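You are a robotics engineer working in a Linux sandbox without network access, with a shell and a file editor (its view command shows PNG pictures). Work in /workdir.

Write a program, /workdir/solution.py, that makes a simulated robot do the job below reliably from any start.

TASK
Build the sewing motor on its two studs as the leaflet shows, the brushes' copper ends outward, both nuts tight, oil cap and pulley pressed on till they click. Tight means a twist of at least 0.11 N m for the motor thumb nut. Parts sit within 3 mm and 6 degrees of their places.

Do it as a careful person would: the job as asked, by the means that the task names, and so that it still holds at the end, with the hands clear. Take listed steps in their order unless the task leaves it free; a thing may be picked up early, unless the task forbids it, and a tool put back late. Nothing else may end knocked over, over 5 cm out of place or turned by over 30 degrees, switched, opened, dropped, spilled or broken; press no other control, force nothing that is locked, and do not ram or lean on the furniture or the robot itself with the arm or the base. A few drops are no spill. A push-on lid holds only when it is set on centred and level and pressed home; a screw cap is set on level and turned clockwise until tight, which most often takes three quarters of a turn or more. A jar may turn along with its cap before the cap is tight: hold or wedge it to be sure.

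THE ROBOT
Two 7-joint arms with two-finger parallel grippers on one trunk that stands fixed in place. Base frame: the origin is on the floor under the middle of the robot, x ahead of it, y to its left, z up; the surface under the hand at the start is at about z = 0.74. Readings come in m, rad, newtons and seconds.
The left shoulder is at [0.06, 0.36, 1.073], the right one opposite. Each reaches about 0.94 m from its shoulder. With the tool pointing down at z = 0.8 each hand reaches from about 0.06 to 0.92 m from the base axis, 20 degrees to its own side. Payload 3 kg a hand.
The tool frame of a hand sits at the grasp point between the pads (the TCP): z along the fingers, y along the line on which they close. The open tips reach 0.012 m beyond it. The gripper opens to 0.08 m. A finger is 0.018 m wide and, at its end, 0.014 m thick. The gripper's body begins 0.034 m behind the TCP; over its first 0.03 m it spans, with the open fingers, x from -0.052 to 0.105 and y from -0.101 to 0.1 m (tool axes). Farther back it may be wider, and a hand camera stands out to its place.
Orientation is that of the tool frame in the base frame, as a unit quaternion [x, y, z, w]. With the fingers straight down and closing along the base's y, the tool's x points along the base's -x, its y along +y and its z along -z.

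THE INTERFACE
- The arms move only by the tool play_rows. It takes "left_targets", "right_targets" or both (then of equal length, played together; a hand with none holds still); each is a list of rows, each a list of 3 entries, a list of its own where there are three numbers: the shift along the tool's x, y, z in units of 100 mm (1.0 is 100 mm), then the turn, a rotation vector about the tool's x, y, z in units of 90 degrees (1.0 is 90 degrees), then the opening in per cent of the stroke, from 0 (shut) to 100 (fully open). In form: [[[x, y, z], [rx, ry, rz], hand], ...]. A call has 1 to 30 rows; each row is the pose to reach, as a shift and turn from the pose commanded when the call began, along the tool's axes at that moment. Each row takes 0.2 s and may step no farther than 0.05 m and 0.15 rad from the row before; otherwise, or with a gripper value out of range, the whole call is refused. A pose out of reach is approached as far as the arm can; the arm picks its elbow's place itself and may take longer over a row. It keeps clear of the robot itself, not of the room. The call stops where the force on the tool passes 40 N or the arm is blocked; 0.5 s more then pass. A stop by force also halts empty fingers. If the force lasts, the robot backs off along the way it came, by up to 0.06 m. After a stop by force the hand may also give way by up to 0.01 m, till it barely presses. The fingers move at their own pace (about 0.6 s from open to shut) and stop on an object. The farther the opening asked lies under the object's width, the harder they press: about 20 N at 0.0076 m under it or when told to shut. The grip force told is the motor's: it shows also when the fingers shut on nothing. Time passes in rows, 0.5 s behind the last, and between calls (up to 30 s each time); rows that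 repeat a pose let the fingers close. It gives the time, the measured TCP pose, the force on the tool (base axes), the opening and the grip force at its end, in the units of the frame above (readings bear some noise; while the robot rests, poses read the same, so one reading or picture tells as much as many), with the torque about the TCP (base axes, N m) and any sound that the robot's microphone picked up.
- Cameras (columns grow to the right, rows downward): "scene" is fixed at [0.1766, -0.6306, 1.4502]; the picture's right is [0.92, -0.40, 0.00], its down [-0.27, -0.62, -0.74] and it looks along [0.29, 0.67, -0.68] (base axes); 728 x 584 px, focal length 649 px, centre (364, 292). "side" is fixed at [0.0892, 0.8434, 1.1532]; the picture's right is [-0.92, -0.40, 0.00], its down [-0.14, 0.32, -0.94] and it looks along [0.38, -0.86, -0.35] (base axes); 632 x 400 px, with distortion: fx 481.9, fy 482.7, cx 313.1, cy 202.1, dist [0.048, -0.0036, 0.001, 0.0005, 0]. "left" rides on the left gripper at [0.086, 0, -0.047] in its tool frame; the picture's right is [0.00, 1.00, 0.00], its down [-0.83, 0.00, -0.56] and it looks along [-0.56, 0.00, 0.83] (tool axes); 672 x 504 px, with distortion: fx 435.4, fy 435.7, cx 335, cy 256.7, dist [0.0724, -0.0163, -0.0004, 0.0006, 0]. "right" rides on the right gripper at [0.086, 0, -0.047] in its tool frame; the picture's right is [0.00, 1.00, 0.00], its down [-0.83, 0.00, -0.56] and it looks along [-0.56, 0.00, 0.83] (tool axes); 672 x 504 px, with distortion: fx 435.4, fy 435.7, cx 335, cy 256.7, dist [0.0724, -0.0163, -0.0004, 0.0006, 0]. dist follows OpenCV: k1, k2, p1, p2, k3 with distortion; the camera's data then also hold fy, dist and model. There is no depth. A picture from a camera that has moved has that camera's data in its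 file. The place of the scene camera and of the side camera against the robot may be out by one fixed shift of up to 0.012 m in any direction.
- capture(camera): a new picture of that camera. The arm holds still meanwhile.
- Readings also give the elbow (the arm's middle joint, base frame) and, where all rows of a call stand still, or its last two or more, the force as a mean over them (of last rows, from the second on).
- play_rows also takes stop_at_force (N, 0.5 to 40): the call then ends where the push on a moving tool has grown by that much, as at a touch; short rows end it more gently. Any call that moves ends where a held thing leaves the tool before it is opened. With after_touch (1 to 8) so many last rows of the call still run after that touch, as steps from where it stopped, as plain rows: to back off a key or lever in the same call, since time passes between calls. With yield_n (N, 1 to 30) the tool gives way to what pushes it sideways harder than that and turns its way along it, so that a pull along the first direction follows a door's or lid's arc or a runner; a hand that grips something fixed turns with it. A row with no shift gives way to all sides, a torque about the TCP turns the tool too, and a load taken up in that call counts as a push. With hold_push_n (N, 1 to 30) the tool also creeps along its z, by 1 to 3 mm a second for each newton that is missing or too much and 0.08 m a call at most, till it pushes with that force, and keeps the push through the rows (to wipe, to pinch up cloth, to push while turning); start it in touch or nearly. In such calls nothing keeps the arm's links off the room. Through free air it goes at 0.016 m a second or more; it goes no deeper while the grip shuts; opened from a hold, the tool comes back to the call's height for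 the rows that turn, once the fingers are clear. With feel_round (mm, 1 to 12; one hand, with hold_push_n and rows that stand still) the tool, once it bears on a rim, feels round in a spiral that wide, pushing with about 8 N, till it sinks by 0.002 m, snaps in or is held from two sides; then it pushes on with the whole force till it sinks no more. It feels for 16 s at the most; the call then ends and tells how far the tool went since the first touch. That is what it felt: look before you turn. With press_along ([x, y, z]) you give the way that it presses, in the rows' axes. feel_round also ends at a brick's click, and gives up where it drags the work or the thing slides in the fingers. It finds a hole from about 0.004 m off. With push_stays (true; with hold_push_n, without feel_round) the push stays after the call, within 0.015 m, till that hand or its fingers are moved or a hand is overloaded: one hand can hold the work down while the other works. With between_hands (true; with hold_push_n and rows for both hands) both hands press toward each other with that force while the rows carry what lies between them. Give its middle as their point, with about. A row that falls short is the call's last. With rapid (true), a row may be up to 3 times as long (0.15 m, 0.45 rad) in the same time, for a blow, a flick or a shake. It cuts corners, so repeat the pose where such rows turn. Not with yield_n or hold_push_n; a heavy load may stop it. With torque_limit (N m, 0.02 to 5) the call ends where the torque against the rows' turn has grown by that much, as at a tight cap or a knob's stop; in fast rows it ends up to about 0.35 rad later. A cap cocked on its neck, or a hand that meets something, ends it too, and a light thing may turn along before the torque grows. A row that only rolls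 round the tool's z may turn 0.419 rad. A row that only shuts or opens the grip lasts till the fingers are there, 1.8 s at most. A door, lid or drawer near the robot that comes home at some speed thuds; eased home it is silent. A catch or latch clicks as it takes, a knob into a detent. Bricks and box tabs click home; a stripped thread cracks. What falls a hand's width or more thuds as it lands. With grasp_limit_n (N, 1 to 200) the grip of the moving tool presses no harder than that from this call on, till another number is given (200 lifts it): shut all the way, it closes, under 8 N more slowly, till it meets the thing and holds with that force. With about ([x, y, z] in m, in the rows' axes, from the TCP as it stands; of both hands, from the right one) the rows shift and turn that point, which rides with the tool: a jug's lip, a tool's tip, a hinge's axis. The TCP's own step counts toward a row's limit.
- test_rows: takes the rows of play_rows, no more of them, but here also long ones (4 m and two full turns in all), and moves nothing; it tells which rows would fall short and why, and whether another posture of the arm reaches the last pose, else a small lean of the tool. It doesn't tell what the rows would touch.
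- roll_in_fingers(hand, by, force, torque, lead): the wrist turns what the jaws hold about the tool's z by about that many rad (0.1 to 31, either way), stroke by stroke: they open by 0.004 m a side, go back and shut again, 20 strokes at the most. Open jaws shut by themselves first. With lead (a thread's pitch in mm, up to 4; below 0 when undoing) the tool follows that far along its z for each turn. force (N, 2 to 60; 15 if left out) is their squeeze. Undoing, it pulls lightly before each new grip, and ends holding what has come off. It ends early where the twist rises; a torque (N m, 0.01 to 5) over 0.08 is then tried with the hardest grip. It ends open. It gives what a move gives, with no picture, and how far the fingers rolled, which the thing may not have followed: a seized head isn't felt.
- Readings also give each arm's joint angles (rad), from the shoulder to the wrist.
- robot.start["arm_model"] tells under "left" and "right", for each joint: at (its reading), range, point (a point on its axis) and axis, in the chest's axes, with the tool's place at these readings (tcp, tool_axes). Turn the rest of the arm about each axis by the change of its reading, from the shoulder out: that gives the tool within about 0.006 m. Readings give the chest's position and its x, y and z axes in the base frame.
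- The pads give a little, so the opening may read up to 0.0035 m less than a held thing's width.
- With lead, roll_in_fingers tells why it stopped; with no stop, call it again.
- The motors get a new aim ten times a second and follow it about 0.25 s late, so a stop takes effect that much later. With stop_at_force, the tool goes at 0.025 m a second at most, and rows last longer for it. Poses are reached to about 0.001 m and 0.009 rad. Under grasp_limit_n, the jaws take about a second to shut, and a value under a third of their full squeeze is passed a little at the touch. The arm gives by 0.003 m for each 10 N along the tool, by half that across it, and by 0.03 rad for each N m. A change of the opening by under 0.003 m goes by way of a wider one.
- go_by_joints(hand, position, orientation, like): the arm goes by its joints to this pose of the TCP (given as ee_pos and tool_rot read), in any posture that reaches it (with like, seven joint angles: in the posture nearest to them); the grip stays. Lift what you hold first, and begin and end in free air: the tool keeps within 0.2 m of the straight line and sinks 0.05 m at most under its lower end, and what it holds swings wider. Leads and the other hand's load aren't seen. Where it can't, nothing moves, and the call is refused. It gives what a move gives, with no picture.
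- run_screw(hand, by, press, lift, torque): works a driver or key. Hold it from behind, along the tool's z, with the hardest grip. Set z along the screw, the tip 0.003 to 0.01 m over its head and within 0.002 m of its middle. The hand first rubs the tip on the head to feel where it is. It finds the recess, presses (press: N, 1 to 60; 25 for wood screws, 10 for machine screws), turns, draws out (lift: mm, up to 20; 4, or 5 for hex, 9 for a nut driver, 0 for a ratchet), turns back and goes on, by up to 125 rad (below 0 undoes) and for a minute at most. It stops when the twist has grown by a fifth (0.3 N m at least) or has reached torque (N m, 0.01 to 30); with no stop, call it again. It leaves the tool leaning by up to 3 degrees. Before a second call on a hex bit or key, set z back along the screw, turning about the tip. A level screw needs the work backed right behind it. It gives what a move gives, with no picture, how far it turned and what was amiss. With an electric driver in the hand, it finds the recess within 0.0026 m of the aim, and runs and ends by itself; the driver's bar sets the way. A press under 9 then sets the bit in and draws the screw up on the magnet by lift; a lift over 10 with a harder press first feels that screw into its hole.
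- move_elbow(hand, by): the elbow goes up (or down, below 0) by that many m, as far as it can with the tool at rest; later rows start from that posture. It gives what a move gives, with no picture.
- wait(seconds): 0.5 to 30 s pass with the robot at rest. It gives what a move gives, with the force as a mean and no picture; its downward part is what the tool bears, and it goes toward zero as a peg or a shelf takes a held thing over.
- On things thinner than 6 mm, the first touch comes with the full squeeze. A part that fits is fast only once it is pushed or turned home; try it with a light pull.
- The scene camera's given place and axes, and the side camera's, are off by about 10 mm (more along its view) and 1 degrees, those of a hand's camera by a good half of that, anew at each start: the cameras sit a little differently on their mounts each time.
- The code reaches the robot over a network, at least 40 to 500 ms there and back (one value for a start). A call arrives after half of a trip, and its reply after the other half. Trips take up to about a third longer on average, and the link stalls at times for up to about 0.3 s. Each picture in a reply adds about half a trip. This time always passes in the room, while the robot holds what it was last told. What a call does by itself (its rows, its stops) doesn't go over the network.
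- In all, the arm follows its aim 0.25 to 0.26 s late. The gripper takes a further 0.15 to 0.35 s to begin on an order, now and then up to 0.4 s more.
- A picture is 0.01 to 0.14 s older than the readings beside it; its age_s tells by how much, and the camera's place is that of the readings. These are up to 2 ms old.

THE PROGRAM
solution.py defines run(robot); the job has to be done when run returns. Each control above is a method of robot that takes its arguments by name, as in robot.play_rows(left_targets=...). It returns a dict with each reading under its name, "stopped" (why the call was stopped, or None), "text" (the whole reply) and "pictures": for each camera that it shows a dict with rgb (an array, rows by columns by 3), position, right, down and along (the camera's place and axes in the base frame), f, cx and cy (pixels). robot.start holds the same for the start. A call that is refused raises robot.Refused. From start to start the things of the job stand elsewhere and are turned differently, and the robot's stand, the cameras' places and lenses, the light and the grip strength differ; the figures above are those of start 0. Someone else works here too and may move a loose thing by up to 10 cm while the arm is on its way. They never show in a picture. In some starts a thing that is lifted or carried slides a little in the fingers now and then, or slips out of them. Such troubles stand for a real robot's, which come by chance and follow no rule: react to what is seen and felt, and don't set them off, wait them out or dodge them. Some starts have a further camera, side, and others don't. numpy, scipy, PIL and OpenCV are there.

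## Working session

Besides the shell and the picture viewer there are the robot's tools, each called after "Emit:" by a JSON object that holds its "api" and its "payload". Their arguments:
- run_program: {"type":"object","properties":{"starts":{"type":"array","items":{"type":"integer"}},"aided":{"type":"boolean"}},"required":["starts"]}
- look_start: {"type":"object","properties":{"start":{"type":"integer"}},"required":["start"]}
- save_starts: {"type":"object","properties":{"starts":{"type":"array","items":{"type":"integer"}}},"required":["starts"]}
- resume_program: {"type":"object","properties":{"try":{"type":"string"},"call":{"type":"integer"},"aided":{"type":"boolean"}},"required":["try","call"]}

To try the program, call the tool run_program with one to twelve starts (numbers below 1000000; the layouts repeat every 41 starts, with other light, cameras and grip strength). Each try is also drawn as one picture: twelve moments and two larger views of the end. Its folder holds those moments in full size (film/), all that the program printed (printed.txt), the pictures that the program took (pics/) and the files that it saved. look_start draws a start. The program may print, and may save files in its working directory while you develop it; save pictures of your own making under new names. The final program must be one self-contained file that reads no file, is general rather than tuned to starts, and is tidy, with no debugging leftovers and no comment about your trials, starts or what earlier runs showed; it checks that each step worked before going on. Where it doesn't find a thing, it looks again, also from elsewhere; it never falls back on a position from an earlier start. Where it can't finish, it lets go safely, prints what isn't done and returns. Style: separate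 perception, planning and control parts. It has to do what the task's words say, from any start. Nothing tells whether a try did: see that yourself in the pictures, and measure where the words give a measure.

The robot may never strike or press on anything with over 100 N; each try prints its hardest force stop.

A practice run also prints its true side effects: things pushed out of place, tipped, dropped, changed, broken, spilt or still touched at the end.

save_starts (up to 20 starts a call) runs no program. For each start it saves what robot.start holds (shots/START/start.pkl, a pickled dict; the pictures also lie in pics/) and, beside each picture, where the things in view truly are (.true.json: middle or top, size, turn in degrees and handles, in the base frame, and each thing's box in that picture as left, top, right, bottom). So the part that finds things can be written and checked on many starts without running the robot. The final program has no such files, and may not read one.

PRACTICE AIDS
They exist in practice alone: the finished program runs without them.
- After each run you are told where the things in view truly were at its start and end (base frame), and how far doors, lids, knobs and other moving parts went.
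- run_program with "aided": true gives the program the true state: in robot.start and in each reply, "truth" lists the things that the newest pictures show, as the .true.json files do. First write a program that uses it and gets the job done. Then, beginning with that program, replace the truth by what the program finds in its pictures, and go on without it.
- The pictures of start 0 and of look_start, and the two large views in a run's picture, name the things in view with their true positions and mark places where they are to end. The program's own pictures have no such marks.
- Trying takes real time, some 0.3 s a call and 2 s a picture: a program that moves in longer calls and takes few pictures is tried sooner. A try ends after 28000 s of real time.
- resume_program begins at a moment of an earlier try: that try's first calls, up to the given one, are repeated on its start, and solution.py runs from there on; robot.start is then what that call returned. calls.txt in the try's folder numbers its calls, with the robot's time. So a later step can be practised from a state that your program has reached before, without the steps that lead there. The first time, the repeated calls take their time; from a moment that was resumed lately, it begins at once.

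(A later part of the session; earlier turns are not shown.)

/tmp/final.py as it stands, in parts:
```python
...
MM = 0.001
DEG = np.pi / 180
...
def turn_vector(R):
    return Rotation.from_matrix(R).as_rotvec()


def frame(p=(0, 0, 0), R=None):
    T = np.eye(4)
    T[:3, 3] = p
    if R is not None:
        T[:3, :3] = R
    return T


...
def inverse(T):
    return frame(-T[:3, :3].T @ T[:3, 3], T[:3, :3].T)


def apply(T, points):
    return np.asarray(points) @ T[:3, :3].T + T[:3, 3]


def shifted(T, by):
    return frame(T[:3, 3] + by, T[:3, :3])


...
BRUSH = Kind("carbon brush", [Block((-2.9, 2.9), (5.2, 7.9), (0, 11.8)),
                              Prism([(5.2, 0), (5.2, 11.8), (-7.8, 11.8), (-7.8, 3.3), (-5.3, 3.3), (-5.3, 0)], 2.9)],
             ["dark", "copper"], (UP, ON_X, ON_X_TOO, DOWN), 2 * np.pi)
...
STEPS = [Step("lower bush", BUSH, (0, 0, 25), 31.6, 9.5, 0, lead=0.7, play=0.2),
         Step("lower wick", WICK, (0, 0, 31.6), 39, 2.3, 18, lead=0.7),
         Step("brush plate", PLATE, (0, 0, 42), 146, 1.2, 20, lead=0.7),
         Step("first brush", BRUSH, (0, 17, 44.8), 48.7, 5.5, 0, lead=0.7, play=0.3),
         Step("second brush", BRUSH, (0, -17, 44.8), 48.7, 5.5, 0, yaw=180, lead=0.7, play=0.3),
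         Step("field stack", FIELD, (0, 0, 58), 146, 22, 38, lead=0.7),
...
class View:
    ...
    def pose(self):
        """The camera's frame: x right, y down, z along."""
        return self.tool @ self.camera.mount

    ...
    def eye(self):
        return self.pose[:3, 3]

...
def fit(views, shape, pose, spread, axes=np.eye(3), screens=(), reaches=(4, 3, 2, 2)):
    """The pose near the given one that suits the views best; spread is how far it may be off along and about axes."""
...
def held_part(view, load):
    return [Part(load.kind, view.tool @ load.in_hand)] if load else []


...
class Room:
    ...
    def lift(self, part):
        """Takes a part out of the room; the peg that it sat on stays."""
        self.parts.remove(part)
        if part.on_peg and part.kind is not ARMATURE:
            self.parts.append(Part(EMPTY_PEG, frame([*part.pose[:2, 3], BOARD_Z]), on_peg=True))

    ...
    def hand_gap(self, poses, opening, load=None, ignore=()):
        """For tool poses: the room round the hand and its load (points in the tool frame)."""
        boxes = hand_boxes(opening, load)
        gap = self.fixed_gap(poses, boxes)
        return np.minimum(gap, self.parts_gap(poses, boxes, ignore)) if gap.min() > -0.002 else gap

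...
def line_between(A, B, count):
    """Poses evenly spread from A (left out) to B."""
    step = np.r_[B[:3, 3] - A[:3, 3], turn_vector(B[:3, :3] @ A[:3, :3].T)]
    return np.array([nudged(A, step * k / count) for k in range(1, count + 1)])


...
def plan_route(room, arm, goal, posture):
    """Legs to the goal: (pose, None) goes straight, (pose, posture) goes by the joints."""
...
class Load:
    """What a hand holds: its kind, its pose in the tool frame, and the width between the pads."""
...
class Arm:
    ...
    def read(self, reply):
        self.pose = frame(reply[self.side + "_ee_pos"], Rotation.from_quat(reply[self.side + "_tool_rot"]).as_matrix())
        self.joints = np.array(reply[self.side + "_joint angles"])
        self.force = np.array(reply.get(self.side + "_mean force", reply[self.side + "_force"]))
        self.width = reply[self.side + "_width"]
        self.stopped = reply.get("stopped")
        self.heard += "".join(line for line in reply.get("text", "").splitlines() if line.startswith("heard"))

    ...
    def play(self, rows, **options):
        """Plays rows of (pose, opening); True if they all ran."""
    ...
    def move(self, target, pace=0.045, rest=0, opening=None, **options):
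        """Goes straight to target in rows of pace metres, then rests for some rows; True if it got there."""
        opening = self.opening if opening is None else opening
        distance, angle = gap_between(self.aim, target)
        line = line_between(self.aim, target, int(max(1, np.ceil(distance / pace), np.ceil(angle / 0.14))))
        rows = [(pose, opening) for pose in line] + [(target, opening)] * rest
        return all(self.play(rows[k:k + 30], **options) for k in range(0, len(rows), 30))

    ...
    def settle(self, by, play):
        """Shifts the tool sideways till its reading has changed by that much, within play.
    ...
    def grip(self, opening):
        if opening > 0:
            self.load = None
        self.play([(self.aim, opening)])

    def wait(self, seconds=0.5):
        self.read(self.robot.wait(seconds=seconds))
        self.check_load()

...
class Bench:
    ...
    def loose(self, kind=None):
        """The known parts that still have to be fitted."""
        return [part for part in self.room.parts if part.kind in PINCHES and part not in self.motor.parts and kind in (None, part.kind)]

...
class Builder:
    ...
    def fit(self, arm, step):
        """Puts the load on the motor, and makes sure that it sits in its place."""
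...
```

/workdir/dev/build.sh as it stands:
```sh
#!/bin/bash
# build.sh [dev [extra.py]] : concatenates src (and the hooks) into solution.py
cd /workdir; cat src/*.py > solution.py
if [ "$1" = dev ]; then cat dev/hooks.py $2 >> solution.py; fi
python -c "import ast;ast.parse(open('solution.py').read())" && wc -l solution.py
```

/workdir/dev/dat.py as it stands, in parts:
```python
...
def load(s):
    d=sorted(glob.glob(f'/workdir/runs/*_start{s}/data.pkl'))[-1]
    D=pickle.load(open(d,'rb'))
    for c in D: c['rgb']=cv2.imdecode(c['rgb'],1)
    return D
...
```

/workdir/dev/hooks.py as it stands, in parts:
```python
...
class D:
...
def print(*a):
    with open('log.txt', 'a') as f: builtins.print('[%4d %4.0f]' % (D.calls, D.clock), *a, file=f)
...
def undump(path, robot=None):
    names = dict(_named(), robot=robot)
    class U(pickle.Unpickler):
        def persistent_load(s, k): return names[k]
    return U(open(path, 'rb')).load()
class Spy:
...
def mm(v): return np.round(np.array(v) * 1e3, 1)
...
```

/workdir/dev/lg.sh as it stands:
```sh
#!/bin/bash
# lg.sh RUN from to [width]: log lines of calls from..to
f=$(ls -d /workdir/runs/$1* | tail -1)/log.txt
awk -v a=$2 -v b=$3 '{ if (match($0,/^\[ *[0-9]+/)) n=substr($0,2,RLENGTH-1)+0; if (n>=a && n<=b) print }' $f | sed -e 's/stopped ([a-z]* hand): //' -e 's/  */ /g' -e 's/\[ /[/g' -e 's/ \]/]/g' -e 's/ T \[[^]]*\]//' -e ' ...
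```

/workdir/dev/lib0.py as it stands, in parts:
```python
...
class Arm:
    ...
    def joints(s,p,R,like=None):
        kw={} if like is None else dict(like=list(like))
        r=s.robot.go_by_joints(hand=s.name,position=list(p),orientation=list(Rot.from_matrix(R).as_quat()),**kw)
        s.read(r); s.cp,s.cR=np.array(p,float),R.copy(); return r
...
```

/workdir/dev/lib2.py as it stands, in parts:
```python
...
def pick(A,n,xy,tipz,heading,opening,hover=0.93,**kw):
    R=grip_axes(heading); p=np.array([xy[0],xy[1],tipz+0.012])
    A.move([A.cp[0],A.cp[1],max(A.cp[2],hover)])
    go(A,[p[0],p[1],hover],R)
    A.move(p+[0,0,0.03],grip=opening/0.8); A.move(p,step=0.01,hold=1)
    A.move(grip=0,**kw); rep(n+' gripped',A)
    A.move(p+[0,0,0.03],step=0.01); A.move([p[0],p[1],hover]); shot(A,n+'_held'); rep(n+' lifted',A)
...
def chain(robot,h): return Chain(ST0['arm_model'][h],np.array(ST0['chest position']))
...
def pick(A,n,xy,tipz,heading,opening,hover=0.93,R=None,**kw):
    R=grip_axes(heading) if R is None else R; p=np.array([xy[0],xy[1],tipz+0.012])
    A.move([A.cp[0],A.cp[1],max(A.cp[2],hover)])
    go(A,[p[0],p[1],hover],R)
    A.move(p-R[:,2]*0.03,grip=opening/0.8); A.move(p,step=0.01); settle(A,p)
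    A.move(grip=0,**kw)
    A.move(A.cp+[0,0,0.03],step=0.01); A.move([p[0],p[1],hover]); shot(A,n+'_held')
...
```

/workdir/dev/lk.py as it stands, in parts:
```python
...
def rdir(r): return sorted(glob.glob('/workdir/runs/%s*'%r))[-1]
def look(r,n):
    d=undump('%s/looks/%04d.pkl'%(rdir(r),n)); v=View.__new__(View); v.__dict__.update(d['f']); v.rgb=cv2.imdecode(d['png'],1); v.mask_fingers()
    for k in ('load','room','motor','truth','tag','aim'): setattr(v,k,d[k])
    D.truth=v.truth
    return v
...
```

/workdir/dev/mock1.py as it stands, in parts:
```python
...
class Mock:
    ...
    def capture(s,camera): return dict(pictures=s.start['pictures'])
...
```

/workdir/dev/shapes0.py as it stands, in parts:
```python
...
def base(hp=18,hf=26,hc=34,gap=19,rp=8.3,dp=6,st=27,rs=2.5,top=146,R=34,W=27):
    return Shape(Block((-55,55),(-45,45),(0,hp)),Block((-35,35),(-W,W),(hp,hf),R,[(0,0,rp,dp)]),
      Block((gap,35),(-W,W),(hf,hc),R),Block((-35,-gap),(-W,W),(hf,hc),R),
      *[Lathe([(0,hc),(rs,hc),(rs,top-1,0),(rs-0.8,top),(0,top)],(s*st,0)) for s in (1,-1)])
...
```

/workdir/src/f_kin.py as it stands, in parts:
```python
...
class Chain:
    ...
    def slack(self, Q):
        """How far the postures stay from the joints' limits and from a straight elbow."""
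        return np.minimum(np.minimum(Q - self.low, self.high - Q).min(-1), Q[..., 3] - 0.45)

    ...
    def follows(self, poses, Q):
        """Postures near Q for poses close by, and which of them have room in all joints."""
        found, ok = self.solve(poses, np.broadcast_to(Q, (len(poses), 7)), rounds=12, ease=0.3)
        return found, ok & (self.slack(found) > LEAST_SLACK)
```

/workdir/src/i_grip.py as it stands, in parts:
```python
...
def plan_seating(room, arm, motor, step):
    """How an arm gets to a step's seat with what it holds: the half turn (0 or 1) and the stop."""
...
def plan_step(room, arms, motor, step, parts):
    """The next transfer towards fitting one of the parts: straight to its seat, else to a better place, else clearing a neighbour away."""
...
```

View /tmp/m.png

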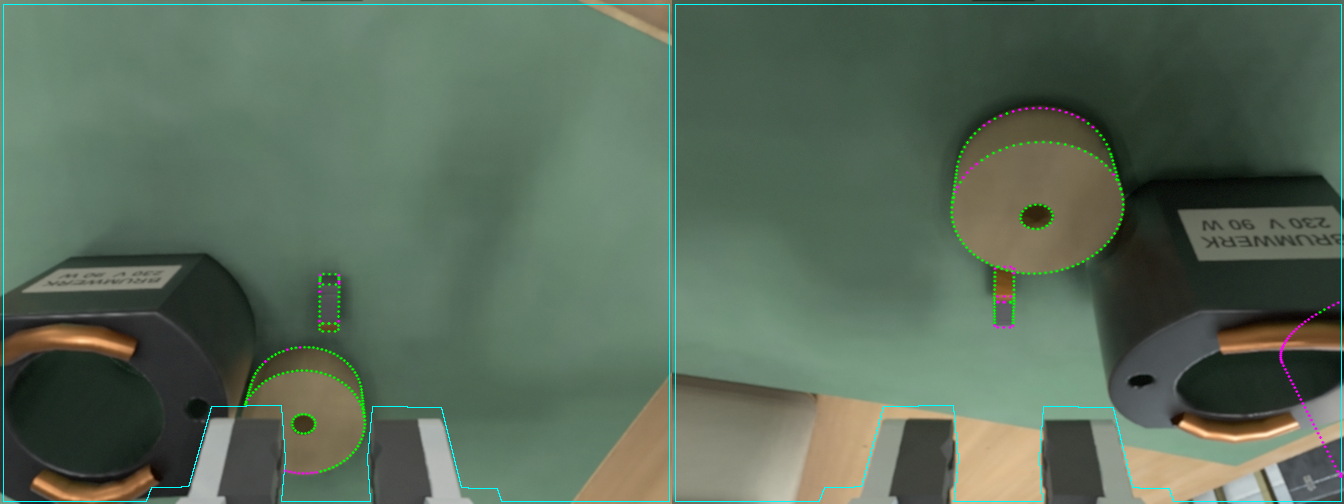

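```bash
cd /workdir; export OMP_NUM_THREADS=1 OPENBLAS_NUM_THREADS=1; cat src/f_kin.py | sed -n 5,104p; cat > dev/t32.py <<'E'
exec(open('/workdir/dev/lk.py').read().split("if __name__")[0])
b=undump(rdir('029_start128')+'/state/198.pkl') if os.path.exists(rdir('029_start128')+'/state/198.pkl') else None
print(sorted(os.listdir(rdir('029_start128')+'/state')))
b=undump(rdir('029_start128')+'/state/187.pkl'); room=b.room; step=STEPS[4]
plan=plan_step(room,b.arms,b.motor,step,b.loose(step.kind)); arm=plan.arm
print(plan.pick.posture, arm.chain.slack(plan.pick.posture[None]), mm(plan.pick.hover[:3,3]))
print([(mm(p[:3,3]),q) for p,q in plan_route(room,arm,plan.pick.hover,plan.pick.posture)])
v=look('029_start128',197)
aim=shifted(v.aim,Z*0.04); Q,ok=arm.chain.follows(np.array([aim]),plan.pick.posture); print(Q,ok)
arm.aim=aim; arm.joints=Q[0]; room.lift(plan.part); arm.load=Load(BRUSH,inverse(v.aim)@plan.part.pose,0.015); arm.width=0.015
for level in (0.86,0.93,0.99,1.06):
    line=line_between(aim,shifted(aim,Z*(level-aim[2,3])),4); Q,ok=arm.chain.follows(line,arm.joints); print(level,ok,arm.chain.slack(Q),room.hand_gap(line,arm.span,arm.load_points))
half,seat=plan_seating(room,arm,b.motor,step); print(seat.posture)
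E
python dev/t32.py
```

```text
# ======================================================================================

LEAST_SLACK = 0.06


def grip_axes(heading, lean=0.0):
    """Tool axes with the fingers down and the camera towards heading; a lean raises the camera's side."""
    return turn(Z * heading) @ turn(Y * -lean) @ np.diag([1.0, -1.0, -1.0])


class Chain:
    """The joints of one arm."""

    def __init__(self, model, chest):
        self.home = np.array(model["at"])
        self.low, self.high = np.array(model["range"]).T
        self.axes = unit(model["axis"])
        self.pivots = np.array(model["point"]) + chest
        self.tool = frame(np.array(model["tcp"]) + chest, np.array(model["tool_axes"]).T)
        self.side = np.sign(self.pivots[0, 1])
        self.cross = np.array([np.cross(np.eye(3), a) for a in self.axes])

    def links(self, Q):
        """For postures Q (n x 7): how each link has moved from the home posture (n x 7 x 4 x 4)."""
        a = (Q - self.home)[..., None, None]
        steps = np.zeros(Q.shape + (4, 4))
        steps[..., :3, :3] = np.eye(3) + np.sin(a) * self.cross + (1 - np.cos(a)) * (self.cross @ self.cross)
        steps[..., :3, 3] = self.pivots - (steps[..., :3, :3] @ self.pivots[..., None])[..., 0]
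        steps[..., 3, 3] = 1
        for k in range(1, 7):
            steps[:, k] = steps[:, k - 1] @ steps[:, k]
        return steps

    def tools(self, Q):
        return self.links(Q)[:, 6] @ self.tool

    def solve(self, poses, Q, rounds=25, ease=0.0):
        """Postures near Q that put the tool at poses, and which of them do; ease steers clear of the limits."""
        Q = np.array(Q, float)
        for k in range(rounds + 1):
            L = self.links(Q)
            T = L[:, 6] @ self.tool
            miss = np.c_[poses[:, :3, 3] - T[:, :3, 3], turn_vector(poses[:, :3, :3] @ T[:, :3, :3].transpose(0, 2, 1))]
            if k == rounds or (not ease and np.abs(miss).max() < 1e-4):
                return Q, np.abs(miss).max(1) < 1e-3
            axes = (L[..., :3, :3] @ self.axes[..., None])[..., 0]
            pivots = (L[..., :3, :3] @ self.pivots[..., None])[..., 0] + L[..., :3, 3]
            J = np.concatenate([np.cross(axes, T[:, None, :3, 3] - pivots), axes], -1)
            pull = np.zeros_like(Q)
            if ease and k < rounds - 4:
                pull = ease * (np.maximum(self.low + 0.6 - Q, 0) - np.maximum(Q - self.high + 0.6, 0))
                pull[:, 2] -= 0.05 * ease * Q[:, 2]
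            Jt = J.transpose(0, 2, 1)
            wanted = miss[..., None] - Jt @ pull[..., None]
            step = pull + (J @ np.linalg.solve(Jt @ J + 3e-4 * np.eye(6), wanted))[..., 0]
            step /= np.maximum(1, np.abs(step).max(1, keepdims=True) / 0.45)
            Q = np.clip(Q + step, self.low, self.high)

    def slack(self, Q):
        """How far the postures stay from the joints' limits and from a straight elbow."""
        return np.minimum(np.minimum(Q - self.low, self.high - Q).min(-1), Q[..., 3] - 0.45)

    def seeds(self, pose):
        """Elbow-up postures from which to look for a pose."""
        way = pose[:3, 3] - 0.2 * pose[:3, 2] - self.pivots[0]
        bearing = -self.side * np.arctan2(way[1], way[0])
        spin = wrap(bearing + self.side * (yaw_of(pose) + np.pi) + 0.8) - 0.8
        spins = [spin] + [s for s in (spin - 2 * np.pi, spin + 2 * np.pi) if self.low[6] - 0.7 < s < self.high[6] + 0.7]
        return np.clip([[bearing - swivel, 0.3, swivel, 2.0, 0, 0.8, s] for s in spins for swivel in (0, 0.9, -0.9)],
                       self.low, self.high)

    def balls(self, Q):
        """Balls that cover the forearm and the wrist: their centres (n x m x 3) and radii."""
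        L = self.links(Q)
        elbow, wrist = ((L[:, k, :3, :3] @ self.pivots[k]) + L[:, k, :3, 3] for k in (3, 5))
        across = L[:, 5, :3, :3] @ self.axes[5]
        centres = [elbow, (2 * elbow + wrist) / 3, (elbow + 2 * wrist) / 3, wrist + 0.06 * across, wrist - 0.06 * across,
                   wrist, (L[:, 6] @ self.tool @ [0, 0, -0.2, 1])[:, :3]]
        return np.stack(centres, 1), np.array([0.09, 0.085, 0.1, 0.07, 0.07, 0.07, 0.07])

    def postures(self, poses, now):
        """For each pose, a posture with room in all joints and near the present one, and its cost (inf: none).

        Reaching far over to the other side, and close to the other arm, costs extra.
        """
        seeds = [self.seeds(T) for T in poses]
        owner = np.repeat(np.arange(len(poses)), [len(s) for s in seeds])
        Q, ok = self.solve(poses[owner], np.vstack(seeds), rounds=18, ease=0.6)
        slack = self.slack(Q)
        cost = 6 * np.maximum(0.4 - slack, 0) + 0.3 * np.abs(Q[:, 2]) + 0.4 * np.abs(Q[:, 4]) + 0.12 * np.abs(Q - now).sum(1)
        flange = (poses[owner] @ [0, 0, -0.15, 1])[:, :2] * [1, -self.side]
        cost += 6 * np.maximum(flange[:, 1] - 0.17, 0) + 30 * np.maximum(0.28 - np.linalg.norm(flange - SHOULDERS[0], axis=1), 0)
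        cost[~ok | (slack < LEAST_SLACK)] = np.inf
        best = [np.flatnonzero(owner == k)[cost[owner == k].argmin()] for k in range(len(poses))]
        return Q[best], cost[best]

    def follows(self, poses, Q):
        """Postures near Q for poses close by, and which of them have room in all joints."""
        found, ok = self.solve(poses, np.broadcast_to(Q, (len(poses), 7)), rounds=12, ease=0.3)
        return found, ok & (self.slack(found) > LEAST_SLACK)
['112.pkl', '133.pkl', '159.pkl', '187.pkl', '58.pkl', '87.pkl']
[ 0.6363 -0.002  -0.9991  2.959  -0.0088  0.1836  1.9986] [0.0779] [360.9 473.4 819.5]
[(array([360.9, 473.4, 819.5]), array([ 0.6363, -0.002 , -0.9991,  2.959 , -0.0088,  0.1836,  1.9986]))]
[[ 0.6917  0.0953 -0.9195  2.9325  0.4675  0.169   1.6556]] [ True]
0.86 [False False False False] [0.082 0.    0.    0.   ] [0.03 0.03 0.03 0.03]
0.93 [False False False False] [0. 0. 0. 0.] [0.03 0.03 0.03 0.03]
0.99 [False False False False] [0. 0. 0. 0.] [0.03 0.03 0.03 0.03]
1.06 [False False False False] [0. 0. 0. 0.] [0.03 0.03 0.03 0.03]
[ 0.6795 -0.0343  0.0001  2.4803  0.0001  0.6954  1.1754]
```

```bash
cd /workdir; dev/lg.sh 029_start141 55 95 170 | grep -v found | head -24; sed -n 72,92p runs/029_start141/calls.txt | cut -c1-110; ls runs/029_start141/state | sort -n | head -3
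```

```text
[58 95] == lower bush real 266
[58 95] plan right bearing bush lean -0 head 45 c0.2 open+14 
[62 130] resight bearing bush at [354. 163.2 7.] tilt 0 yaw -0 m0.73 truth-[0. -0.2 -0.] tilt0 moved [0.3 -0.1 0.]
[66 138] settled in 1: left [0.5 -0.3]
[69 140] gripped w14.6 in hand [1. 0.1 21.7] vs [1.1 -0.4 21.7] m0.48 grip 27.1 truth-[-0.3 0.2 -0.] tilt0
[74 149] load m0.63 w14.6 truth-[0.5 0.3 0.5] tilt1
[74 149] miss(tool) [-0.2 0.5] z194.2 pose-aim [0.2 -0.6 0.3] base [455. -60.1] 90.13 m0.57 F [0.02 0.21 -0.13]
[78 159] load m0.47 w14.6 truth-[-0.4 -0.2 -0.4] tilt1
[78 159] miss(tool) [1.4 0.2] z59.1 pose-aim [-1.1 -1. -0.6] base [455.2 -60.2] 90.02 m0.35 F [-0.01 -0.01 -0.23]
[79 161] settled in 1: left [0.2 0.1]
[81 162] load m0.45 w14.6 truth-[-0.2 -0. -0.3] tilt1
[81 162] miss(tool) [0.2 0.2] z59.0 pose-aim [-0.7 -0.5 -0.5] base [455. -60.2] 90.04 m0.37 F [0.28 0.04 0.15]
[86 171] seated bearing bush at [454.8 -60.3 32.1] tilt 0 yaw 90 m0.51 truth-[0.2 0.3 -0.1] tilt0 off [-0.2 -0. 0.1]
[86 171] == lower wick real 349
[86 171] plan right oil wick lean 0 head -60 c0.2 open+14 
[90 176] resight oil wick at [329.9 126.1 9.4] tilt 0 yaw 6 m0.68 truth-[0.1 -0.1 -0.4] tilt0 moved [0. -0. -0.]
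[94 183] settled in 1: left [-0.3 -0.3]
72 147.7 s go_by_joints
73 149.1 s wait
74 149.4 s capture
75 151.1 s play_rows
76 157.5 s play_rows
77 158.8 s wait
78 159.2 s capture
79 161.1 s play_rows
80 162.4 s wait
81 162.8 s capture
82 165.1 s play_rows
83 166.8 s play_rows
84 168.1 s wait
85 168.5 s capture
86 170.9 s play_rows
87 173.4 s go_by_joints
88 175.0 s play_rows
89 176.3 s wait
90 176.7 s capture
91 178.1 s play_rows
92 180.5 s play_rows
58.pkl
86.pkl
112.pkl
```

```bash
cd /workdir; cat > dev/x4.py <<'E'
def pop():
    q = open('/workdir/dev/queue.txt').read().split('\n'); open('/workdir/dev/queue.txt', 'w').write('\n'.join(q[1:])); return q[0].split()
def run(robot):
    spy = Spy(robot); d, n, k = open('/workdir/dev/resume.txt').read().split()[:3]
    bench = D.bench = undump('/workdir/runs/%s/state/%s.pkl' % (d, n), spy)
    L = undump('/workdir/runs/%s/looks/%04d.pkl' % (d, int(k)))
    arm = [a for a in bench.arms if a.side == L['f']['camera'].side][0]
    arm.read(spy.wait(seconds=0.5)); arm.aim = L['aim']; arm.opening = 0; arm.load = L['load']
    x, y, op = map(float, pop()); p0 = arm.pose.copy()
    arm.settle(arm.aim[:3, :3] @ [x * MM, y * MM, 0], 0.12 * MM); arm.wait()
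    got = mm((arm.pose - p0)[:3, 3] @ arm.aim[:3, :3])
    arm.grip(op * MM); arm.wait(); arm.move(shifted(arm.aim, Z * 0.045), pace=0.015); spy.capture(camera=arm.side)
    t = min((t for t in D.truth if 'bush' in t['name']), key=lambda t: np.linalg.norm(t['centre'] - L['motor'].base.middle))
    s = '%s %s open %s got %s calls %d -> %s tilt %s' % (x, y, op, got, D.calls, mm(t['centre'] - L['motor'].base.pose[:3, 3]), t['tilt'])
    builtins.print(s); open('/workdir/dev/results.txt', 'a').write(s + '\n')
E
bash dev/build.sh dev dev/x4.py; echo "029_start141 58 81" > dev/resume.txt; printf '1.0 0 23.6\n-1.0 0 23.6\n0 1.0 23.6\n0 -1.0 23.6\n' > dev/queue.txt; : > dev/results.txt
```

```text
2665 solution.py
```

Emit:
{"api": "resume_program", "payload": {"try": "029_start141", "call": 81, "aided": true}}

```text
start 141: the program ran to its end; ended at 198 s after 30 calls; force stops 0; side effects: none; picture: runs/030_start141/film.png
truly, at the start (base frame, m): lower end shield middle [0.455, -0.06, 0.825], turned -90.0 degrees; bearing bush middle [0.354, 0.163, 0.759], turned -165.0 degrees; felt oil wick middle [0.33, 0.126, 0.761], turned -90.0 degrees; bearing bush middle [0.309, -0.122, 0.759], turned -77.0 degrees; felt oil wick middle [0.33, -0.246, 0.761], turned -90.0 degrees; brush plate middle [0.338, 0.252, 0.76], turned 170.0 degrees; carbon brush middle [0.253, 0.281, 0.746], turned 178.0 degrees; carbon brush middle [0.562, 0.027, 0.758], turned -102.0 degrees; field stack middle [0.259, -0.053, 0.774], turned 27.0 degrees; armature middle [0.415, 0.279, 0.77], turned -54.0 degrees; cooling fan middle [0.41, -0.185, 0.762], turned -90.0 degrees; thrust washer middle [0.41, -0.255, 0.763], turned -90.0 degrees; upper end shield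 middle [0.494, -0.195, 0.764], turned 113.0 degrees; stud sleeve middle [0.33, -0.31, 0.761], turned -90.0 degrees; stud sleeve middle [0.33, -0.37, 0.761], turned -90.0 degrees; oil cap middle [0.473, -0.447, 0.757], turned 94.0 degrees
truly, at the end (base frame, m): lower end shield middle [0.455, -0.06, 0.825], turned -90.0 degrees; bearing bush middle [0.455, -0.059, 0.788], turned 42.0 degrees; felt oil wick middle [0.33, 0.126, 0.761], turned -90.0 degrees; bearing bush middle [0.309, -0.122, 0.759], turned -77.0 degrees; felt oil wick middle [0.33, -0.246, 0.761], turned -90.0 degrees; brush plate middle [0.338, 0.252, 0.76], turned 170.0 degrees; carbon brush middle [0.253, 0.281, 0.746], turned 178.0 degrees; carbon brush middle [0.562, 0.027, 0.758], turned -102.0 degrees; field stack middle [0.259, -0.053, 0.774], turned 27.0 degrees; armature middle [0.414, 0.281, 0.77], turned -52.0 degrees; cooling fan middle [0.41, -0.185, 0.762], turned -90.0 degrees; thrust washer middle [0.41, -0.255, 0.763], turned -90.0 degrees; upper end shield middle [0.494, -0.195, 0.764], turned 113.0 degrees; stud sleeve middle [0.33, -0.31, 0.761], turned -90.0 degrees; stud sleeve middle [0.33, -0.37, 0.761], turned -90.0 degrees; oil cap middle [0.473, -0.447, 0.757], turned 94.0 degrees
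1.0 0.0 open 23.6 got [ 1.4  0.1 -0.5] calls 30 -> [-0.2  1.2 36. ] tilt 49
```

```bash
cd /workdir; cat > dev/x5.py <<'E'
def run(robot):
    spy = Spy(robot); d, n, k = open('/workdir/dev/resume.txt').read().split()[:3]
    bench = D.bench = undump('/workdir/runs/%s/state/%s.pkl' % (d, n), spy)
    L = undump('/workdir/runs/%s/looks/%04d.pkl' % (d, int(k)))
    arm = [a for a in bench.arms if a.side == L['f']['camera'].side][0]
    arm.read(spy.wait(seconds=0.5)); arm.aim = L['aim']; arm.opening = 0; arm.load = L['load']
    a0 = arm.aim.copy(); R = a0[:3, :3]
    def rep(t): print(t, 'aim', np.round((arm.aim - a0)[:3, 3] @ R * 1e3, 2), 'pose', np.round((arm.pose - a0)[:3, 3] @ R * 1e3, 2), 'rot', np.round(turn_vector(R.T @ arm.pose[:3, :3]) * 1e3, 1), 'dq', np.round((arm.joints - q0) * 1e3), 'F%.1f' % np.linalg.norm(arm.force))
    q0 = arm.joints.copy(); rep('start')
    for k in range(3): arm.wait(2); rep('wait')
    for ax in (0, 1):
        for s in [0.3] * 5 + [-0.3] * 10 + [0.3] * 5:
            arm.play([(arm.aim @ frame(np.eye(3)[ax] * s * MM), 0)]); rep('step')
    arm.wait(2); rep('wait')
E
bash dev/build.sh dev dev/x5.py
```

```text
2664 solution.py
```

Emit:
{"api": "resume_program", "payload": {"try": "029_start141", "call": 81}}

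```text
start 141: the program ran to its end; ended at 215 s after 45 calls; force stops 0; side effects: mo bush is still touched; picture: runs/031_start141/film.png
truly, at the start (base frame, m): lower end shield middle [0.455, -0.06, 0.825], turned -90.0 degrees; bearing bush middle [0.354, 0.163, 0.759], turned -165.0 degrees; felt oil wick middle [0.33, 0.126, 0.761], turned -90.0 degrees; bearing bush middle [0.309, -0.122, 0.759], turned -77.0 degrees; felt oil wick middle [0.33, -0.246, 0.761], turned -90.0 degrees; brush plate middle [0.338, 0.252, 0.76], turned 170.0 degrees; carbon brush middle [0.253, 0.281, 0.746], turned 178.0 degrees; carbon brush middle [0.562, 0.027, 0.758], turned -102.0 degrees; field stack middle [0.259, -0.053, 0.774], turned 27.0 degrees; armature middle [0.415, 0.279, 0.77], turned -54.0 degrees; cooling fan middle [0.41, -0.185, 0.762], turned -90.0 degrees; thrust washer middle [0.41, -0.255, 0.763], turned -90.0 degrees; upper end shield middle [0.494, -0.195, 0.764], turned 113.0 degrees; stud sleeve middle [0.33, -0.31, 0.761], turned -90.0 degrees; stud sleeve middle [0.33, -0.37, 0.761], turned -90.0 degrees; oil cap middle [0.473, -0.447, 0.757], turned 94.0 degrees
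truly, at the end (base frame, m): lower end shield middle [0.455, -0.06, 0.825], turned -90.0 degrees; bearing bush middle [0.453, -0.061, 0.795], turned 60.0 degrees; felt oil wick middle [0.33, 0.126, 0.761], turned -90.0 degrees; bearing bush middle [0.309, -0.122, 0.759], turned -77.0 degrees; felt oil wick middle [0.33, -0.246, 0.761], turned -90.0 degrees; brush plate middle [0.338, 0.252, 0.76], turned 170.0 degrees; carbon brush middle [0.253, 0.281, 0.746], turned 178.0 degrees; carbon brush middle [0.562, 0.027, 0.758], turned -102.0 degrees; field stack middle [0.259, -0.053, 0.774], turned 27.0 degrees; armature middle [0.415, 0.279, 0.77], turned -53.0 degrees; cooling fan middle [0.41, -0.185, 0.762], turned -90.0 degrees; thrust washer middle [0.41, -0.255, 0.763], turned -90.0 degrees; upper end shield middle [0.494, -0.195, 0.764], turned 113.0 degrees; stud sleeve middle [0.33, -0.31, 0.761], turned -90.0 degrees; stud sleeve middle [0.33, -0.37, 0.761], turned -90.0 degrees; motor thumb nut middle [0.371, -0.377, 0.759], turned -82.0 degrees
```

```bash
cd /workdir; cat runs/031*/log.txt | sed -e 's/  */ /g' -e 's/^\[[^]]*\]//' | cut -c1-130
```

```text
 start aim [0. 0. 0.] pose [-0.61 -0.2 0. ] rot [4.2 1.4 3.6] dq [0. 0. 0. 0. 0. 0. 0.] F0.3
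 wait aim [0. 0. 0.] pose [-0.61 -0.2 0. ] rot [4.2 1.4 3.6] dq [0. 0. 0. 0. 0. 0. 0.] F0.2
 wait aim [0. 0. 0.] pose [-0.61 -0.2 0. ] rot [4.2 1.4 3.6] dq [0. 0. 0. 0. 0. 0. 0.] F0.3
 wait aim [0. 0. 0.] pose [-0.61 -0.2 0. ] rot [4.2 1.4 3.6] dq [0. 0. 0. 0. 0. 0. 0.] F0.5
 step aim [0.3 0. 0. ] pose [-0.61 -0.2 0. ] rot [4.2 1.4 3.6] dq [0. 0. 0. 0. 0. 0. 0.] F1.4
 step aim [0.6 0. 0. ] pose [ 0.69 -0.5 0.1 ] rot [4.2 1.4 3.6] dq [-1. -2. 0. 1. 0. -2. -1.] F1.0
 step aim [0.9 0. 0. ] pose [ 0.49 -0.5 0. ] rot [4.2 1.4 3.6] dq [-1. -2. 0. 1. 0. 0. -1.] F1.1
 step aim [1.2 0. 0. ] pose [ 0.49 -0.5 0. ] rot [4.2 1.4 3.6] dq [-1. -2. 0. 1. 0. 0. -1.] F1.2
 step aim [1.5 0. 0. ] pose [1.09 0.3 0.7 ] rot [2.8 2.8 3.6] dq [-1. 0. 0. 3. 0. -3. -1.] F0.4
 step aim [1.2 0. 0. ] pose [1.09 0.2 0.7 ] rot [4.2 1.4 3.6] dq [-1. 0. 0. 3. 0. -3. -1.] F0.4
 step aim [0.9 0. 0. ] pose [1.09 0.2 0.7 ] rot [4.2 1.4 3.6] dq [-1. 0. 0. 3. 0. -3. -1.] F0.9
 step aim [0.6 0. 0. ] pose [0.28 0.6 0.6 ] rot [4.2 1.4 3.6] dq [ 0. 0. 2. 1. -2. -3. 0.] F0.3
 step aim [0.3 0. 0. ] pose [0.79 0.4 0.6 ] rot [4.2 1.4 3.6] dq [-1. 0. 2. 1. 0. -3. 0.] F0.8
 step aim [0. 0. 0.] pose [0.79 0.4 0.6 ] rot [4.2 1.4 3.6] dq [-1. 0. 2. 1. 0. -3. 0.] F1.3
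 step aim [-0.3 -0. 0. ] pose [-0.61 0.3 -0.4 ] rot [4.2 1.4 2.2] dq [ 0. -2. 2. 1. -2. 0. 2.] F1.5
 step aim [-0.6 -0. 0. ] pose [-0.41 0.3 -0.3 ] rot [4.2 1.4 3.6] dq [ 0. -2. 2. 1. -2. 0. 2.] F0.4
 step aim [-0.9 -0. 0. ] pose [-1.01 -0.3 0.3 ] rot [4.2 1.4 3.6] dq [ 0. 1. 2. -2. -2. 0. 2.] F0.4
 step aim [-1.2 -0. 0. ] pose [-1.01 -0.3 0.4 ] rot [4.2 1.4 3.6] dq [ 0. 1. 2. -2. -2. 0. 2.] F1.2
 step aim [-1.5 -0. 0. ] pose [-1.01 -0.3 0.4 ] rot [4.2 1.4 3.6] dq [ 0. 1. 2. -2. -2. 0. 2.] F0.6
 step aim [-1.2 -0. 0. ] pose [-1.01 -0.3 0.4 ] rot [4.2 1.4 3.6] dq [ 0. 1. 2. -2. -2. 0. 2.] F1.2
 step aim [-0.9 -0. 0. ] pose [-1.01 -0.3 0.4 ] rot [4.2 1.4 3.6] dq [ 0. 1. 2. -2. -2. 0. 2.] F1.2
 step aim [-0.6 -0. 0. ] pose [-1.01 -0.3 0.4 ] rot [4.2 1.4 3.6] dq [ 0. 1. 2. -2. -2. 0. 2.] F0.5
 step aim [-0.3 -0. 0. ] pose [ 0.19 -0.2 0.5 ] rot [4.2 1.4 3.6] dq [-1. 0. 2. 0. -2. -2. 0.] F0.5
 step aim [0. 0. 0.] pose [ 0.19 -0.1 0.6 ] rot [4.2 1.4 3.6] dq [-1. 0. 2. 0. -2. -2. 0.] F0.8
 step aim [-0. 0.3 0. ] pose [ 0.29 -0.2 -0.5 ] rot [4.2 1.4 3.6] dq [-1. -2. 2. 1. -2. 0. 0.] F1.5
 step aim [-0. 0.6 0. ] pose [0.18 0.6 0.2 ] rot [4.2 1.4 3.6] dq [-1. -2. 2. 1. -2. -2. 0.] F0.3
 step aim [-0. 0.9 0. ] pose [0.19 0.5 0.1 ] rot [4.2 1.4 3.6] dq [-1. -2. 2. 1. -2. -2. 0.] F1.4
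 step aim [-0. 1.2 0. ] pose [-0.52 1.4 0.1 ] rot [4.2 1.4 3.6] dq [ 0. -2. 2. 3. -2. -2. 4.] F0.8
 step aim [-0. 1.5 0. ] pose [-0.52 1.3 0.1 ] rot [4.2 1.4 3.6] dq [ 0. -2. 2. 3. -2. -2. 4.] F1.0
 step aim [-0. 1.2 0. ] pose [-0.52 1.4 0.1 ] rot [4.2 1.4 3.6] dq [ 0. -2. 2. 3. -2. -2. 4.] F1.2
 step aim [-0. 0.9 0. ] pose [-0.52 1.4 0.1 ] rot [4.2 1.4 3.6] dq [ 0. -2. 2. 3. -2. -2. 4.] F0.1
 step aim [-0. 0.6 0. ] pose [-0.61 0.4 0.2 ] rot [4.2 1.4 3.6] dq [-1. 0. 3. 0. -2. -2. 4.] F1.0
 step aim [-0. 0.3 0. ] pose [-0.61 0.5 0.3 ] rot [4.2 1.4 3.6] dq [-1. 0. 2. 0. -2. -2. 4.] F1.0
 step aim [0. 0. 0.] pose [0.39 0.5 0.2 ] rot [4.2 1.4 3.6] dq [-3. -2. 2. 3. -2. -2. 2.] F0.1
 step aim [ 0. -0.3 0. ] pose [0.29 0.5 0.2 ] rot [4.2 1.4 3.6] dq [-3. -2. 2. 1. -2. -2. 2.] F0.9
 step aim [ 0. -0.6 0. ] pose [ 0.29 -0.5 0.1 ] rot [4.2 1.4 3.6] dq [-3. 0. 2. 0. -2. -2. 0.] F0.9
 step aim [ 0. -0.9 0. ] pose [ 0.29 -0.4 0.1 ] rot [4.2 1.4 3.6] dq [-3. 0. 2. 0. -2. -2. 0.] F0.9
 step aim [ 0. -1.2 0. ] pose [ 0.29 -0.4 0.1 ] rot [4.2 1.4 3.6] dq [-3. 0. 2. 0. -2. -2. 0.] F1.0
 step aim [ 0. -1.5 0. ] pose [ 0.29 -0.4 0.1 ] rot [4.2 1.4 3.6] dq [-3. 0. 2. 0. -2. -2. 0.] F0.4
 step aim [ 0. -1.2 0. ] pose [ 0.29 -0.4 0.1 ] rot [4.2 1.4 3.6] dq [-3. 0. 2. 0. -2. -2. 0.] F1.9
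 step aim [ 0. -0.9 0. ] pose [ 0.29 -0.4 0.1 ] rot [4.2 1.4 3.6] dq [-3. 0. 2. 0. -2. -2. 0.] F1.0
 step aim [ 0. -0.6 0. ] pose [0.49 0.5 0.3 ] rot [4.2 1.4 3.6] dq [-3. -2. 3. 3. -2. -3. 2.] F0.5
 step aim [ 0. -0.3 0. ] pose [0.49 0.4 0.2 ] rot [4.2 1.4 3.6] dq [-3. -2. 3. 1. -2. -2. 2.] F1.0
 step aim [0. 0. 0.] pose [0.58 1.5 0.4 ] rot [4.2 1.4 3.6] dq [-1. -2. 3. 5. -2. -5. 2.] F0.9
 wait aim [0. 0. 0.] pose [0.58 1.4 0.4 ] rot [4.2 1.4 3.6] dq [-1. -2. 3. 5. -2. -3. 2.] F0.3
```

```bash
cd /workdir; cat > dev/x5.py <<'E'
def run(robot):
    spy = Spy(robot); d, n, k = open('/workdir/dev/resume.txt').read().split()[:3]
    bench = D.bench = undump('/workdir/runs/%s/state/%s.pkl' % (d, n), spy)
    L = undump('/workdir/runs/%s/looks/%04d.pkl' % (d, int(k)))
    arm = [a for a in bench.arms if a.side == L['f']['camera'].side][0]
    arm.read(spy.wait(seconds=0.5)); arm.aim = L['aim']; arm.opening = 0; arm.load = L['load']
    a0 = arm.aim.copy(); R = a0[:3, :3]; base = L['motor'].base
    def rep(t):
        v = arm.look(); sc = held_part(v, arm.load); pose = base.pose
        for _ in range(2): pose = fit([v], base.shape, pose, np.array([3 * MM] * 3 + [1 * DEG] * 3), screens=sc)
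        tool = base.pose @ inverse(pose) @ v.tool
        print(t, 'aim', np.round((arm.aim - a0)[:3, 3] @ R * 1e3, 2), 'pose', np.round((arm.pose - a0)[:3, 3] @ R * 1e3, 2), 'seen', np.round((apply(tool, Z * 0.02) - apply(a0, Z * 0.02)) @ R * 1e3, 2), 'rot', np.round(turn_vector(R.T @ tool[:3, :3]) * 1e3, 1), 'camrot', np.round(turn_vector(R.T @ v.tool[:3, :3]) * 1e3, 1))
    rep('start')
    for ax in (0, 1):
        for s in [0.3] * 4 + [-0.3] * 8 + [0.3] * 4:
            arm.play([(arm.aim @ frame(np.eye(3)[ax] * s * MM), 0)]); rep('step')
E
bash dev/build.sh dev dev/x5.py
```

```text
2666 solution.py
```

Emit:
{"api": "resume_program", "payload": {"try": "029_start141", "call": 81}}

```text
start 141: the program ran to its end; ended at 261 s after 99 calls; force stops 0; side effects: mo bush is still touched; picture: runs/032_start141/film.png
truly, at the start (base frame, m): lower end shield middle [0.455, -0.06, 0.825], turned -90.0 degrees; bearing bush middle [0.354, 0.163, 0.759], turned -165.0 degrees; felt oil wick middle [0.33, 0.126, 0.761], turned -90.0 degrees; bearing bush middle [0.309, -0.122, 0.759], turned -77.0 degrees; felt oil wick middle [0.33, -0.246, 0.761], turned -90.0 degrees; brush plate middle [0.338, 0.252, 0.76], turned 170.0 degrees; carbon brush middle [0.253, 0.281, 0.746], turned 178.0 degrees; carbon brush middle [0.562, 0.027, 0.758], turned -102.0 degrees; field stack middle [0.259, -0.053, 0.774], turned 27.0 degrees; armature middle [0.415, 0.279, 0.77], turned -54.0 degrees; cooling fan middle [0.41, -0.185, 0.762], turned -90.0 degrees; thrust washer middle [0.41, -0.255, 0.763], turned -90.0 degrees; upper end shield middle [0.494, -0.195, 0.764], turned 113.0 degrees; stud sleeve middle [0.33, -0.31, 0.761], turned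 -90.0 degrees; stud sleeve middle [0.33, -0.37, 0.761], turned -90.0 degrees; oil cap middle [0.473, -0.447, 0.757], turned 94.0 degrees
truly, at the end (base frame, m): lower end shield middle [0.455, -0.06, 0.825], turned -90.0 degrees; bearing bush middle [0.455, -0.061, 0.796], turned 60.0 degrees; felt oil wick middle [0.33, 0.126, 0.761], turned -90.0 degrees; bearing bush middle [0.309, -0.122, 0.759], turned -77.0 degrees; felt oil wick middle [0.33, -0.246, 0.761], turned -90.0 degrees; brush plate middle [0.338, 0.252, 0.76], turned 170.0 degrees; carbon brush middle [0.253, 0.281, 0.746], turned 178.0 degrees; carbon brush middle [0.562, 0.027, 0.758], turned -102.0 degrees; field stack middle [0.259, -0.053, 0.774], turned 27.0 degrees; armature middle [0.415, 0.279, 0.77], turned -54.0 degrees; cooling fan middle [0.41, -0.185, 0.762], turned -90.0 degrees; thrust washer middle [0.41, -0.255, 0.763], turned -90.0 degrees; upper end shield middle [0.494, -0.195, 0.764], turned 113.0 degrees; stud sleeve middle [0.33, -0.31, 0.761], turned -90.0 degrees; stud sleeve middle [0.33, -0.37, 0.761], turned -90.0 degrees; motor thumb nut middle [0.371, -0.377, 0.759], turned -82.0 degrees
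```

```bash
cd /workdir; cat runs/032*/log.txt | sed -e 's/  */ /g' -e 's/^\[[^]]*\]//' | cut -c1-130
```

```text
 start aim [0. 0. 0.] pose [-0.61 -0.2 0. ] seen [-0.46 -0.38 0.39] rot [ 3.9 -1.1 3.7] camrot [2.8 0.9 3.3]
 step aim [0.3 0. 0. ] pose [-0.61 -0.2 0. ] seen [-0.44 -0.37 0.39] rot [ 3.9 -1.6 3.7] camrot [2.8 1. 3.4]
 step aim [0.6 0. 0. ] pose [ 0.49 -0.4 -0.2 ] seen [ 0.58 -0.46 0.44] rot [ 3.6 -1.2 3.2] camrot [2.5 0.8 3.2]
 step aim [0.9 0. 0. ] pose [ 0.49 -0.4 -0.2 ] seen [ 0.59 -0.44 0.45] rot [ 3.9 -1.6 3.3] camrot [2.5 0.8 3.3]
 step aim [1.2 0. 0. ] pose [ 0.49 -0.4 -0.2 ] seen [ 0.59 -0.46 0.46] rot [ 3.9 -1.3 3.4] camrot [2.6 0.7 3.3]
 step aim [0.9 0. 0. ] pose [ 0.49 -0.4 -0.2 ] seen [ 0.57 -0.46 0.45] rot [ 3.6 -1. 3.2] camrot [2.5 0.7 3.2]
 step aim [0.6 0. 0. ] pose [ 0.49 -0.4 -0.2 ] seen [ 0.58 -0.44 0.45] rot [ 3.8 -1.4 3.2] camrot [2.5 0.8 3.3]
 step aim [0.3 0. 0. ] pose [ 0.49 -0.4 -0.2 ] seen [ 0.59 -0.45 0.45] rot [ 3.9 -1.5 3.2] camrot [2.6 0.8 3.3]
 step aim [0. 0. 0.] pose [0.08 0.6 0.3 ] seen [0.15 0.47 1.02] rot [ 3.1 -1.1 3. ] camrot [2.5 0.5 3.4]
 step aim [-0.3 -0. 0. ] pose [0.08 0.6 0.3 ] seen [0.15 0.43 1. ] rot [ 2.4 -1.4 3.1] camrot [2.5 0.5 3.4]
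 step aim [-0.6 -0. 0. ] pose [0.08 0.6 0.3 ] seen [0.15 0.44 1. ] rot [ 2.5 -1.2 3.1] camrot [2.5 0.4 3.4]
 step aim [-0.9 -0. 0. ] pose [-1.11 -0.3 0.7 ] seen [-0.92 -0.42 1.01] rot [ 4.1 -2.1 3.5] camrot [2.5 0.9 3.2]
 step aim [-1.2 -0. 0. ] pose [-0.91 -0.2 -0.4 ] seen [-0.93 -0.43 0.1 ] rot [ 3.8 -1.7 3.2] camrot [2.6 0.8 3.4]
 step aim [-0.9 -0. 0. ] pose [-0.91 -0.3 0.7 ] seen [-0.91 -0.43 1.12] rot [ 3.8 -1.8 3.2] camrot [2.6 0.9 3.4]
 step aim [-0.6 -0. 0. ] pose [-0.81 -0.3 0.8 ] seen [-0.92 -0.43 1.13] rot [ 3.8 -1.6 3.4] camrot [2.6 0.9 3.4]
 step aim [-0.3 -0. 0. ] pose [ 0.19 -0.5 0.7 ] seen [ 0.12 -0.53 1.17] rot [ 4. -1.8 3.5] camrot [2.5 0.4 3.1]
 step aim [0. 0. 0.] pose [ 0.19 -0.5 0.7 ] seen [ 0.1 -0.55 1.19] rot [ 3.6 -1.1 3.5] camrot [2.5 0.5 3.1]
 step aim [-0. 0.3 0. ] pose [ 0.19 -0.5 0.7 ] seen [ 0.09 -0.54 1.18] rot [ 3.8 -1. 3.6] camrot [2.6 0.4 3.2]
 step aim [-0. 0.6 0. ] pose [0.19 0.5 0.7 ] seen [0.21 0.44 1.22] rot [ 3. -0.4 2.9] camrot [2.5 0.9 3.2]
 step aim [-0. 0.9 0. ] pose [0.19 0.5 0.7 ] seen [0.21 0.45 1.21] rot [ 3.5 -0.6 3.1] camrot [2.5 0.7 3.2]
 step aim [-0. 1.2 0. ] pose [0.19 0.5 0.7 ] seen [0.25 0.4 1.2 ] rot [ 1.4 -1.9 2.6] camrot [2.5 0.7 3.3]
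 step aim [-0. 0.9 0. ] pose [ 0.48 0.7 -0.2 ] seen [0.24 0.47 0.28] rot [ 3.4 -1.2 3.1] camrot [2.6 0.8 3.5]
 step aim [-0. 0.6 0. ] pose [ 0.48 0.7 -0.2 ] seen [0.22 0.46 0.3 ] rot [ 3.7 -1. 3.1] camrot [2.6 0.8 3.5]
 step aim [-0. 0.3 0. ] pose [ 0.48 0.7 -0.2 ] seen [0.24 0.47 0.28] rot [ 3.5 -1.1 3.1] camrot [2.6 0.9 3.5]
 step aim [0. 0. 0.] pose [ 0.48 0.7 -0.2 ] seen [0.22 0.46 0.3 ] rot [ 3.3 -0.9 2.9] camrot [2.6 0.8 3.5]
 step aim [ 0. -0.3 0. ] pose [-0.01 -0.4 -0.2 ] seen [ 0.15 -0.54 0.35] rot [ 3.7 -1.2 3.4] camrot [2.5 0.9 3.5]
 step aim [ 0. -0.6 0. ] pose [-0.01 -0.4 -0.2 ] seen [ 0.13 -0.54 0.36] rot [ 3.8 -0.8 3.3] camrot [2.5 0.9 3.5]
 step aim [ 0. -0.9 0. ] pose [-0.01 -0.4 -0.2 ] seen [ 0.15 -0.54 0.36] rot [ 3.7 -0.9 3.4] camrot [2.5 0.9 3.5]
 step aim [ 0. -1.2 0. ] pose [-0.41 -1.2 -0.2 ] seen [-0.52 -1.25 0.24] rot [ 3.7 -2.2 3.3] camrot [2.5 0.8 3.4]
 step aim [ 0. -0.9 0. ] pose [-0.41 -1.2 -0.2 ] seen [-0.52 -1.27 0.22] rot [ 3.7 -2.3 3.4] camrot [2.6 0.7 3.4]
 step aim [ 0. -0.6 0. ] pose [-0.01 -0.3 0.2 ] seen [ 0.14 -0.53 0.47] rot [ 3.9 -0.7 3.4] camrot [2.7 0.8 3.2]
 step aim [ 0. -0.3 0. ] pose [-0.01 -0.3 0.2 ] seen [ 0.14 -0.54 0.47] rot [ 3.7 -0.5 3.4] camrot [2.7 0.8 3.2]
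 step aim [0. 0. 0.] pose [-0.01 -0.3 0.2 ] seen [ 0.14 -0.54 0.45] rot [ 3.8 -0.8 3.3] camrot [2.8 0.8 3.2]
```

```bash
cd /workdir; cat > dev/x4.py <<'E'
def pop():
    q = open('/workdir/dev/queue.txt').read().split('\n'); open('/workdir/dev/queue.txt', 'w').write('\n'.join(q[1:])); return q[0].split()
def run(robot):
    spy = Spy(robot); d, n, k = open('/workdir/dev/resume.txt').read().split()[:3]
    bench = D.bench = undump('/workdir/runs/%s/state/%s.pkl' % (d, n), spy)
    L = undump('/workdir/runs/%s/looks/%04d.pkl' % (d, int(k)))
    arm = [a for a in bench.arms if a.side == L['f']['camera'].side][0]
    arm.read(spy.wait(seconds=0.5)); arm.aim = L['aim']; arm.opening = 0; arm.load = L['load']
    a0 = arm.aim.copy(); R = a0[:3, :3]; base = L['motor'].base
    def seen():
        v = arm.look(); sc = held_part(v, arm.load); pose = base.pose
        for _ in range(2): pose = fit([v], base.shape, pose, np.array([3 * MM] * 3 + [0.02 * DEG] * 2 + [1 * DEG]), screens=sc)
        return ((base.pose @ inverse(pose) @ v.tool @ arm.load.in_hand)[:3, 3] - base.pose[:3, 3]) @ R
    x, y, op, mode = map(float, pop()); goal = np.array([x, y, 0]) * MM
    for k in range(10):
        s = seen(); e = (goal - s) * [1, 1, 0]
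        print('aim', np.round((arm.aim - a0)[:3, 3] @ R * 1e3, 2), 'pose', np.round((arm.pose - a0)[:3, 3] @ R * 1e3, 2), 'seen', np.round(s * 1e3, 2))
        if np.linalg.norm(e) < 0.15 * MM: break
        if mode == 0:
            arm.play([(arm.aim @ frame(e + Z * (2.4 * MM if k % 2 else -2.4 * MM)), 0)])
        elif mode == 1:
            g = arm.aim @ frame(e * 0.7); arm.play([(g @ frame(Z * -2.4 * MM), 0), (g, 0)])
        elif mode == 2:
            g = shifted(arm.aim, (arm.pose - arm.aim)[:3, 3] * [1, 1, 0]) @ frame(e); arm.play([(g @ frame(Z * -2.4 * MM), 0), (g, 0)])
    arm.grip(op * MM); arm.wait(); arm.move(shifted(arm.aim, Z * 0.045), pace=0.015); spy.capture(camera=arm.side)
    t = min((t for t in D.truth if 'bush' in t['name']), key=lambda t: np.linalg.norm(t['centre'] - L['motor'].base.middle))
    s = '%s %s open %s seen %s tries %d -> %s tilt %s' % (x, y, op, np.round(s * 1e3, 2), k, mm(t['centre'] - L['motor'].base.pose[:3, 3]), t['tilt'])
    builtins.print(s); open('/workdir/dev/results.txt', 'a').write(s + '\n')
E
bash dev/build.sh dev dev/x4.py; printf '0.8 0 23.6 1\n-0.8 0 23.6 2\n0 0.8 23.6 0\n' > dev/queue.txt
```

```text
2678 solution.py
```

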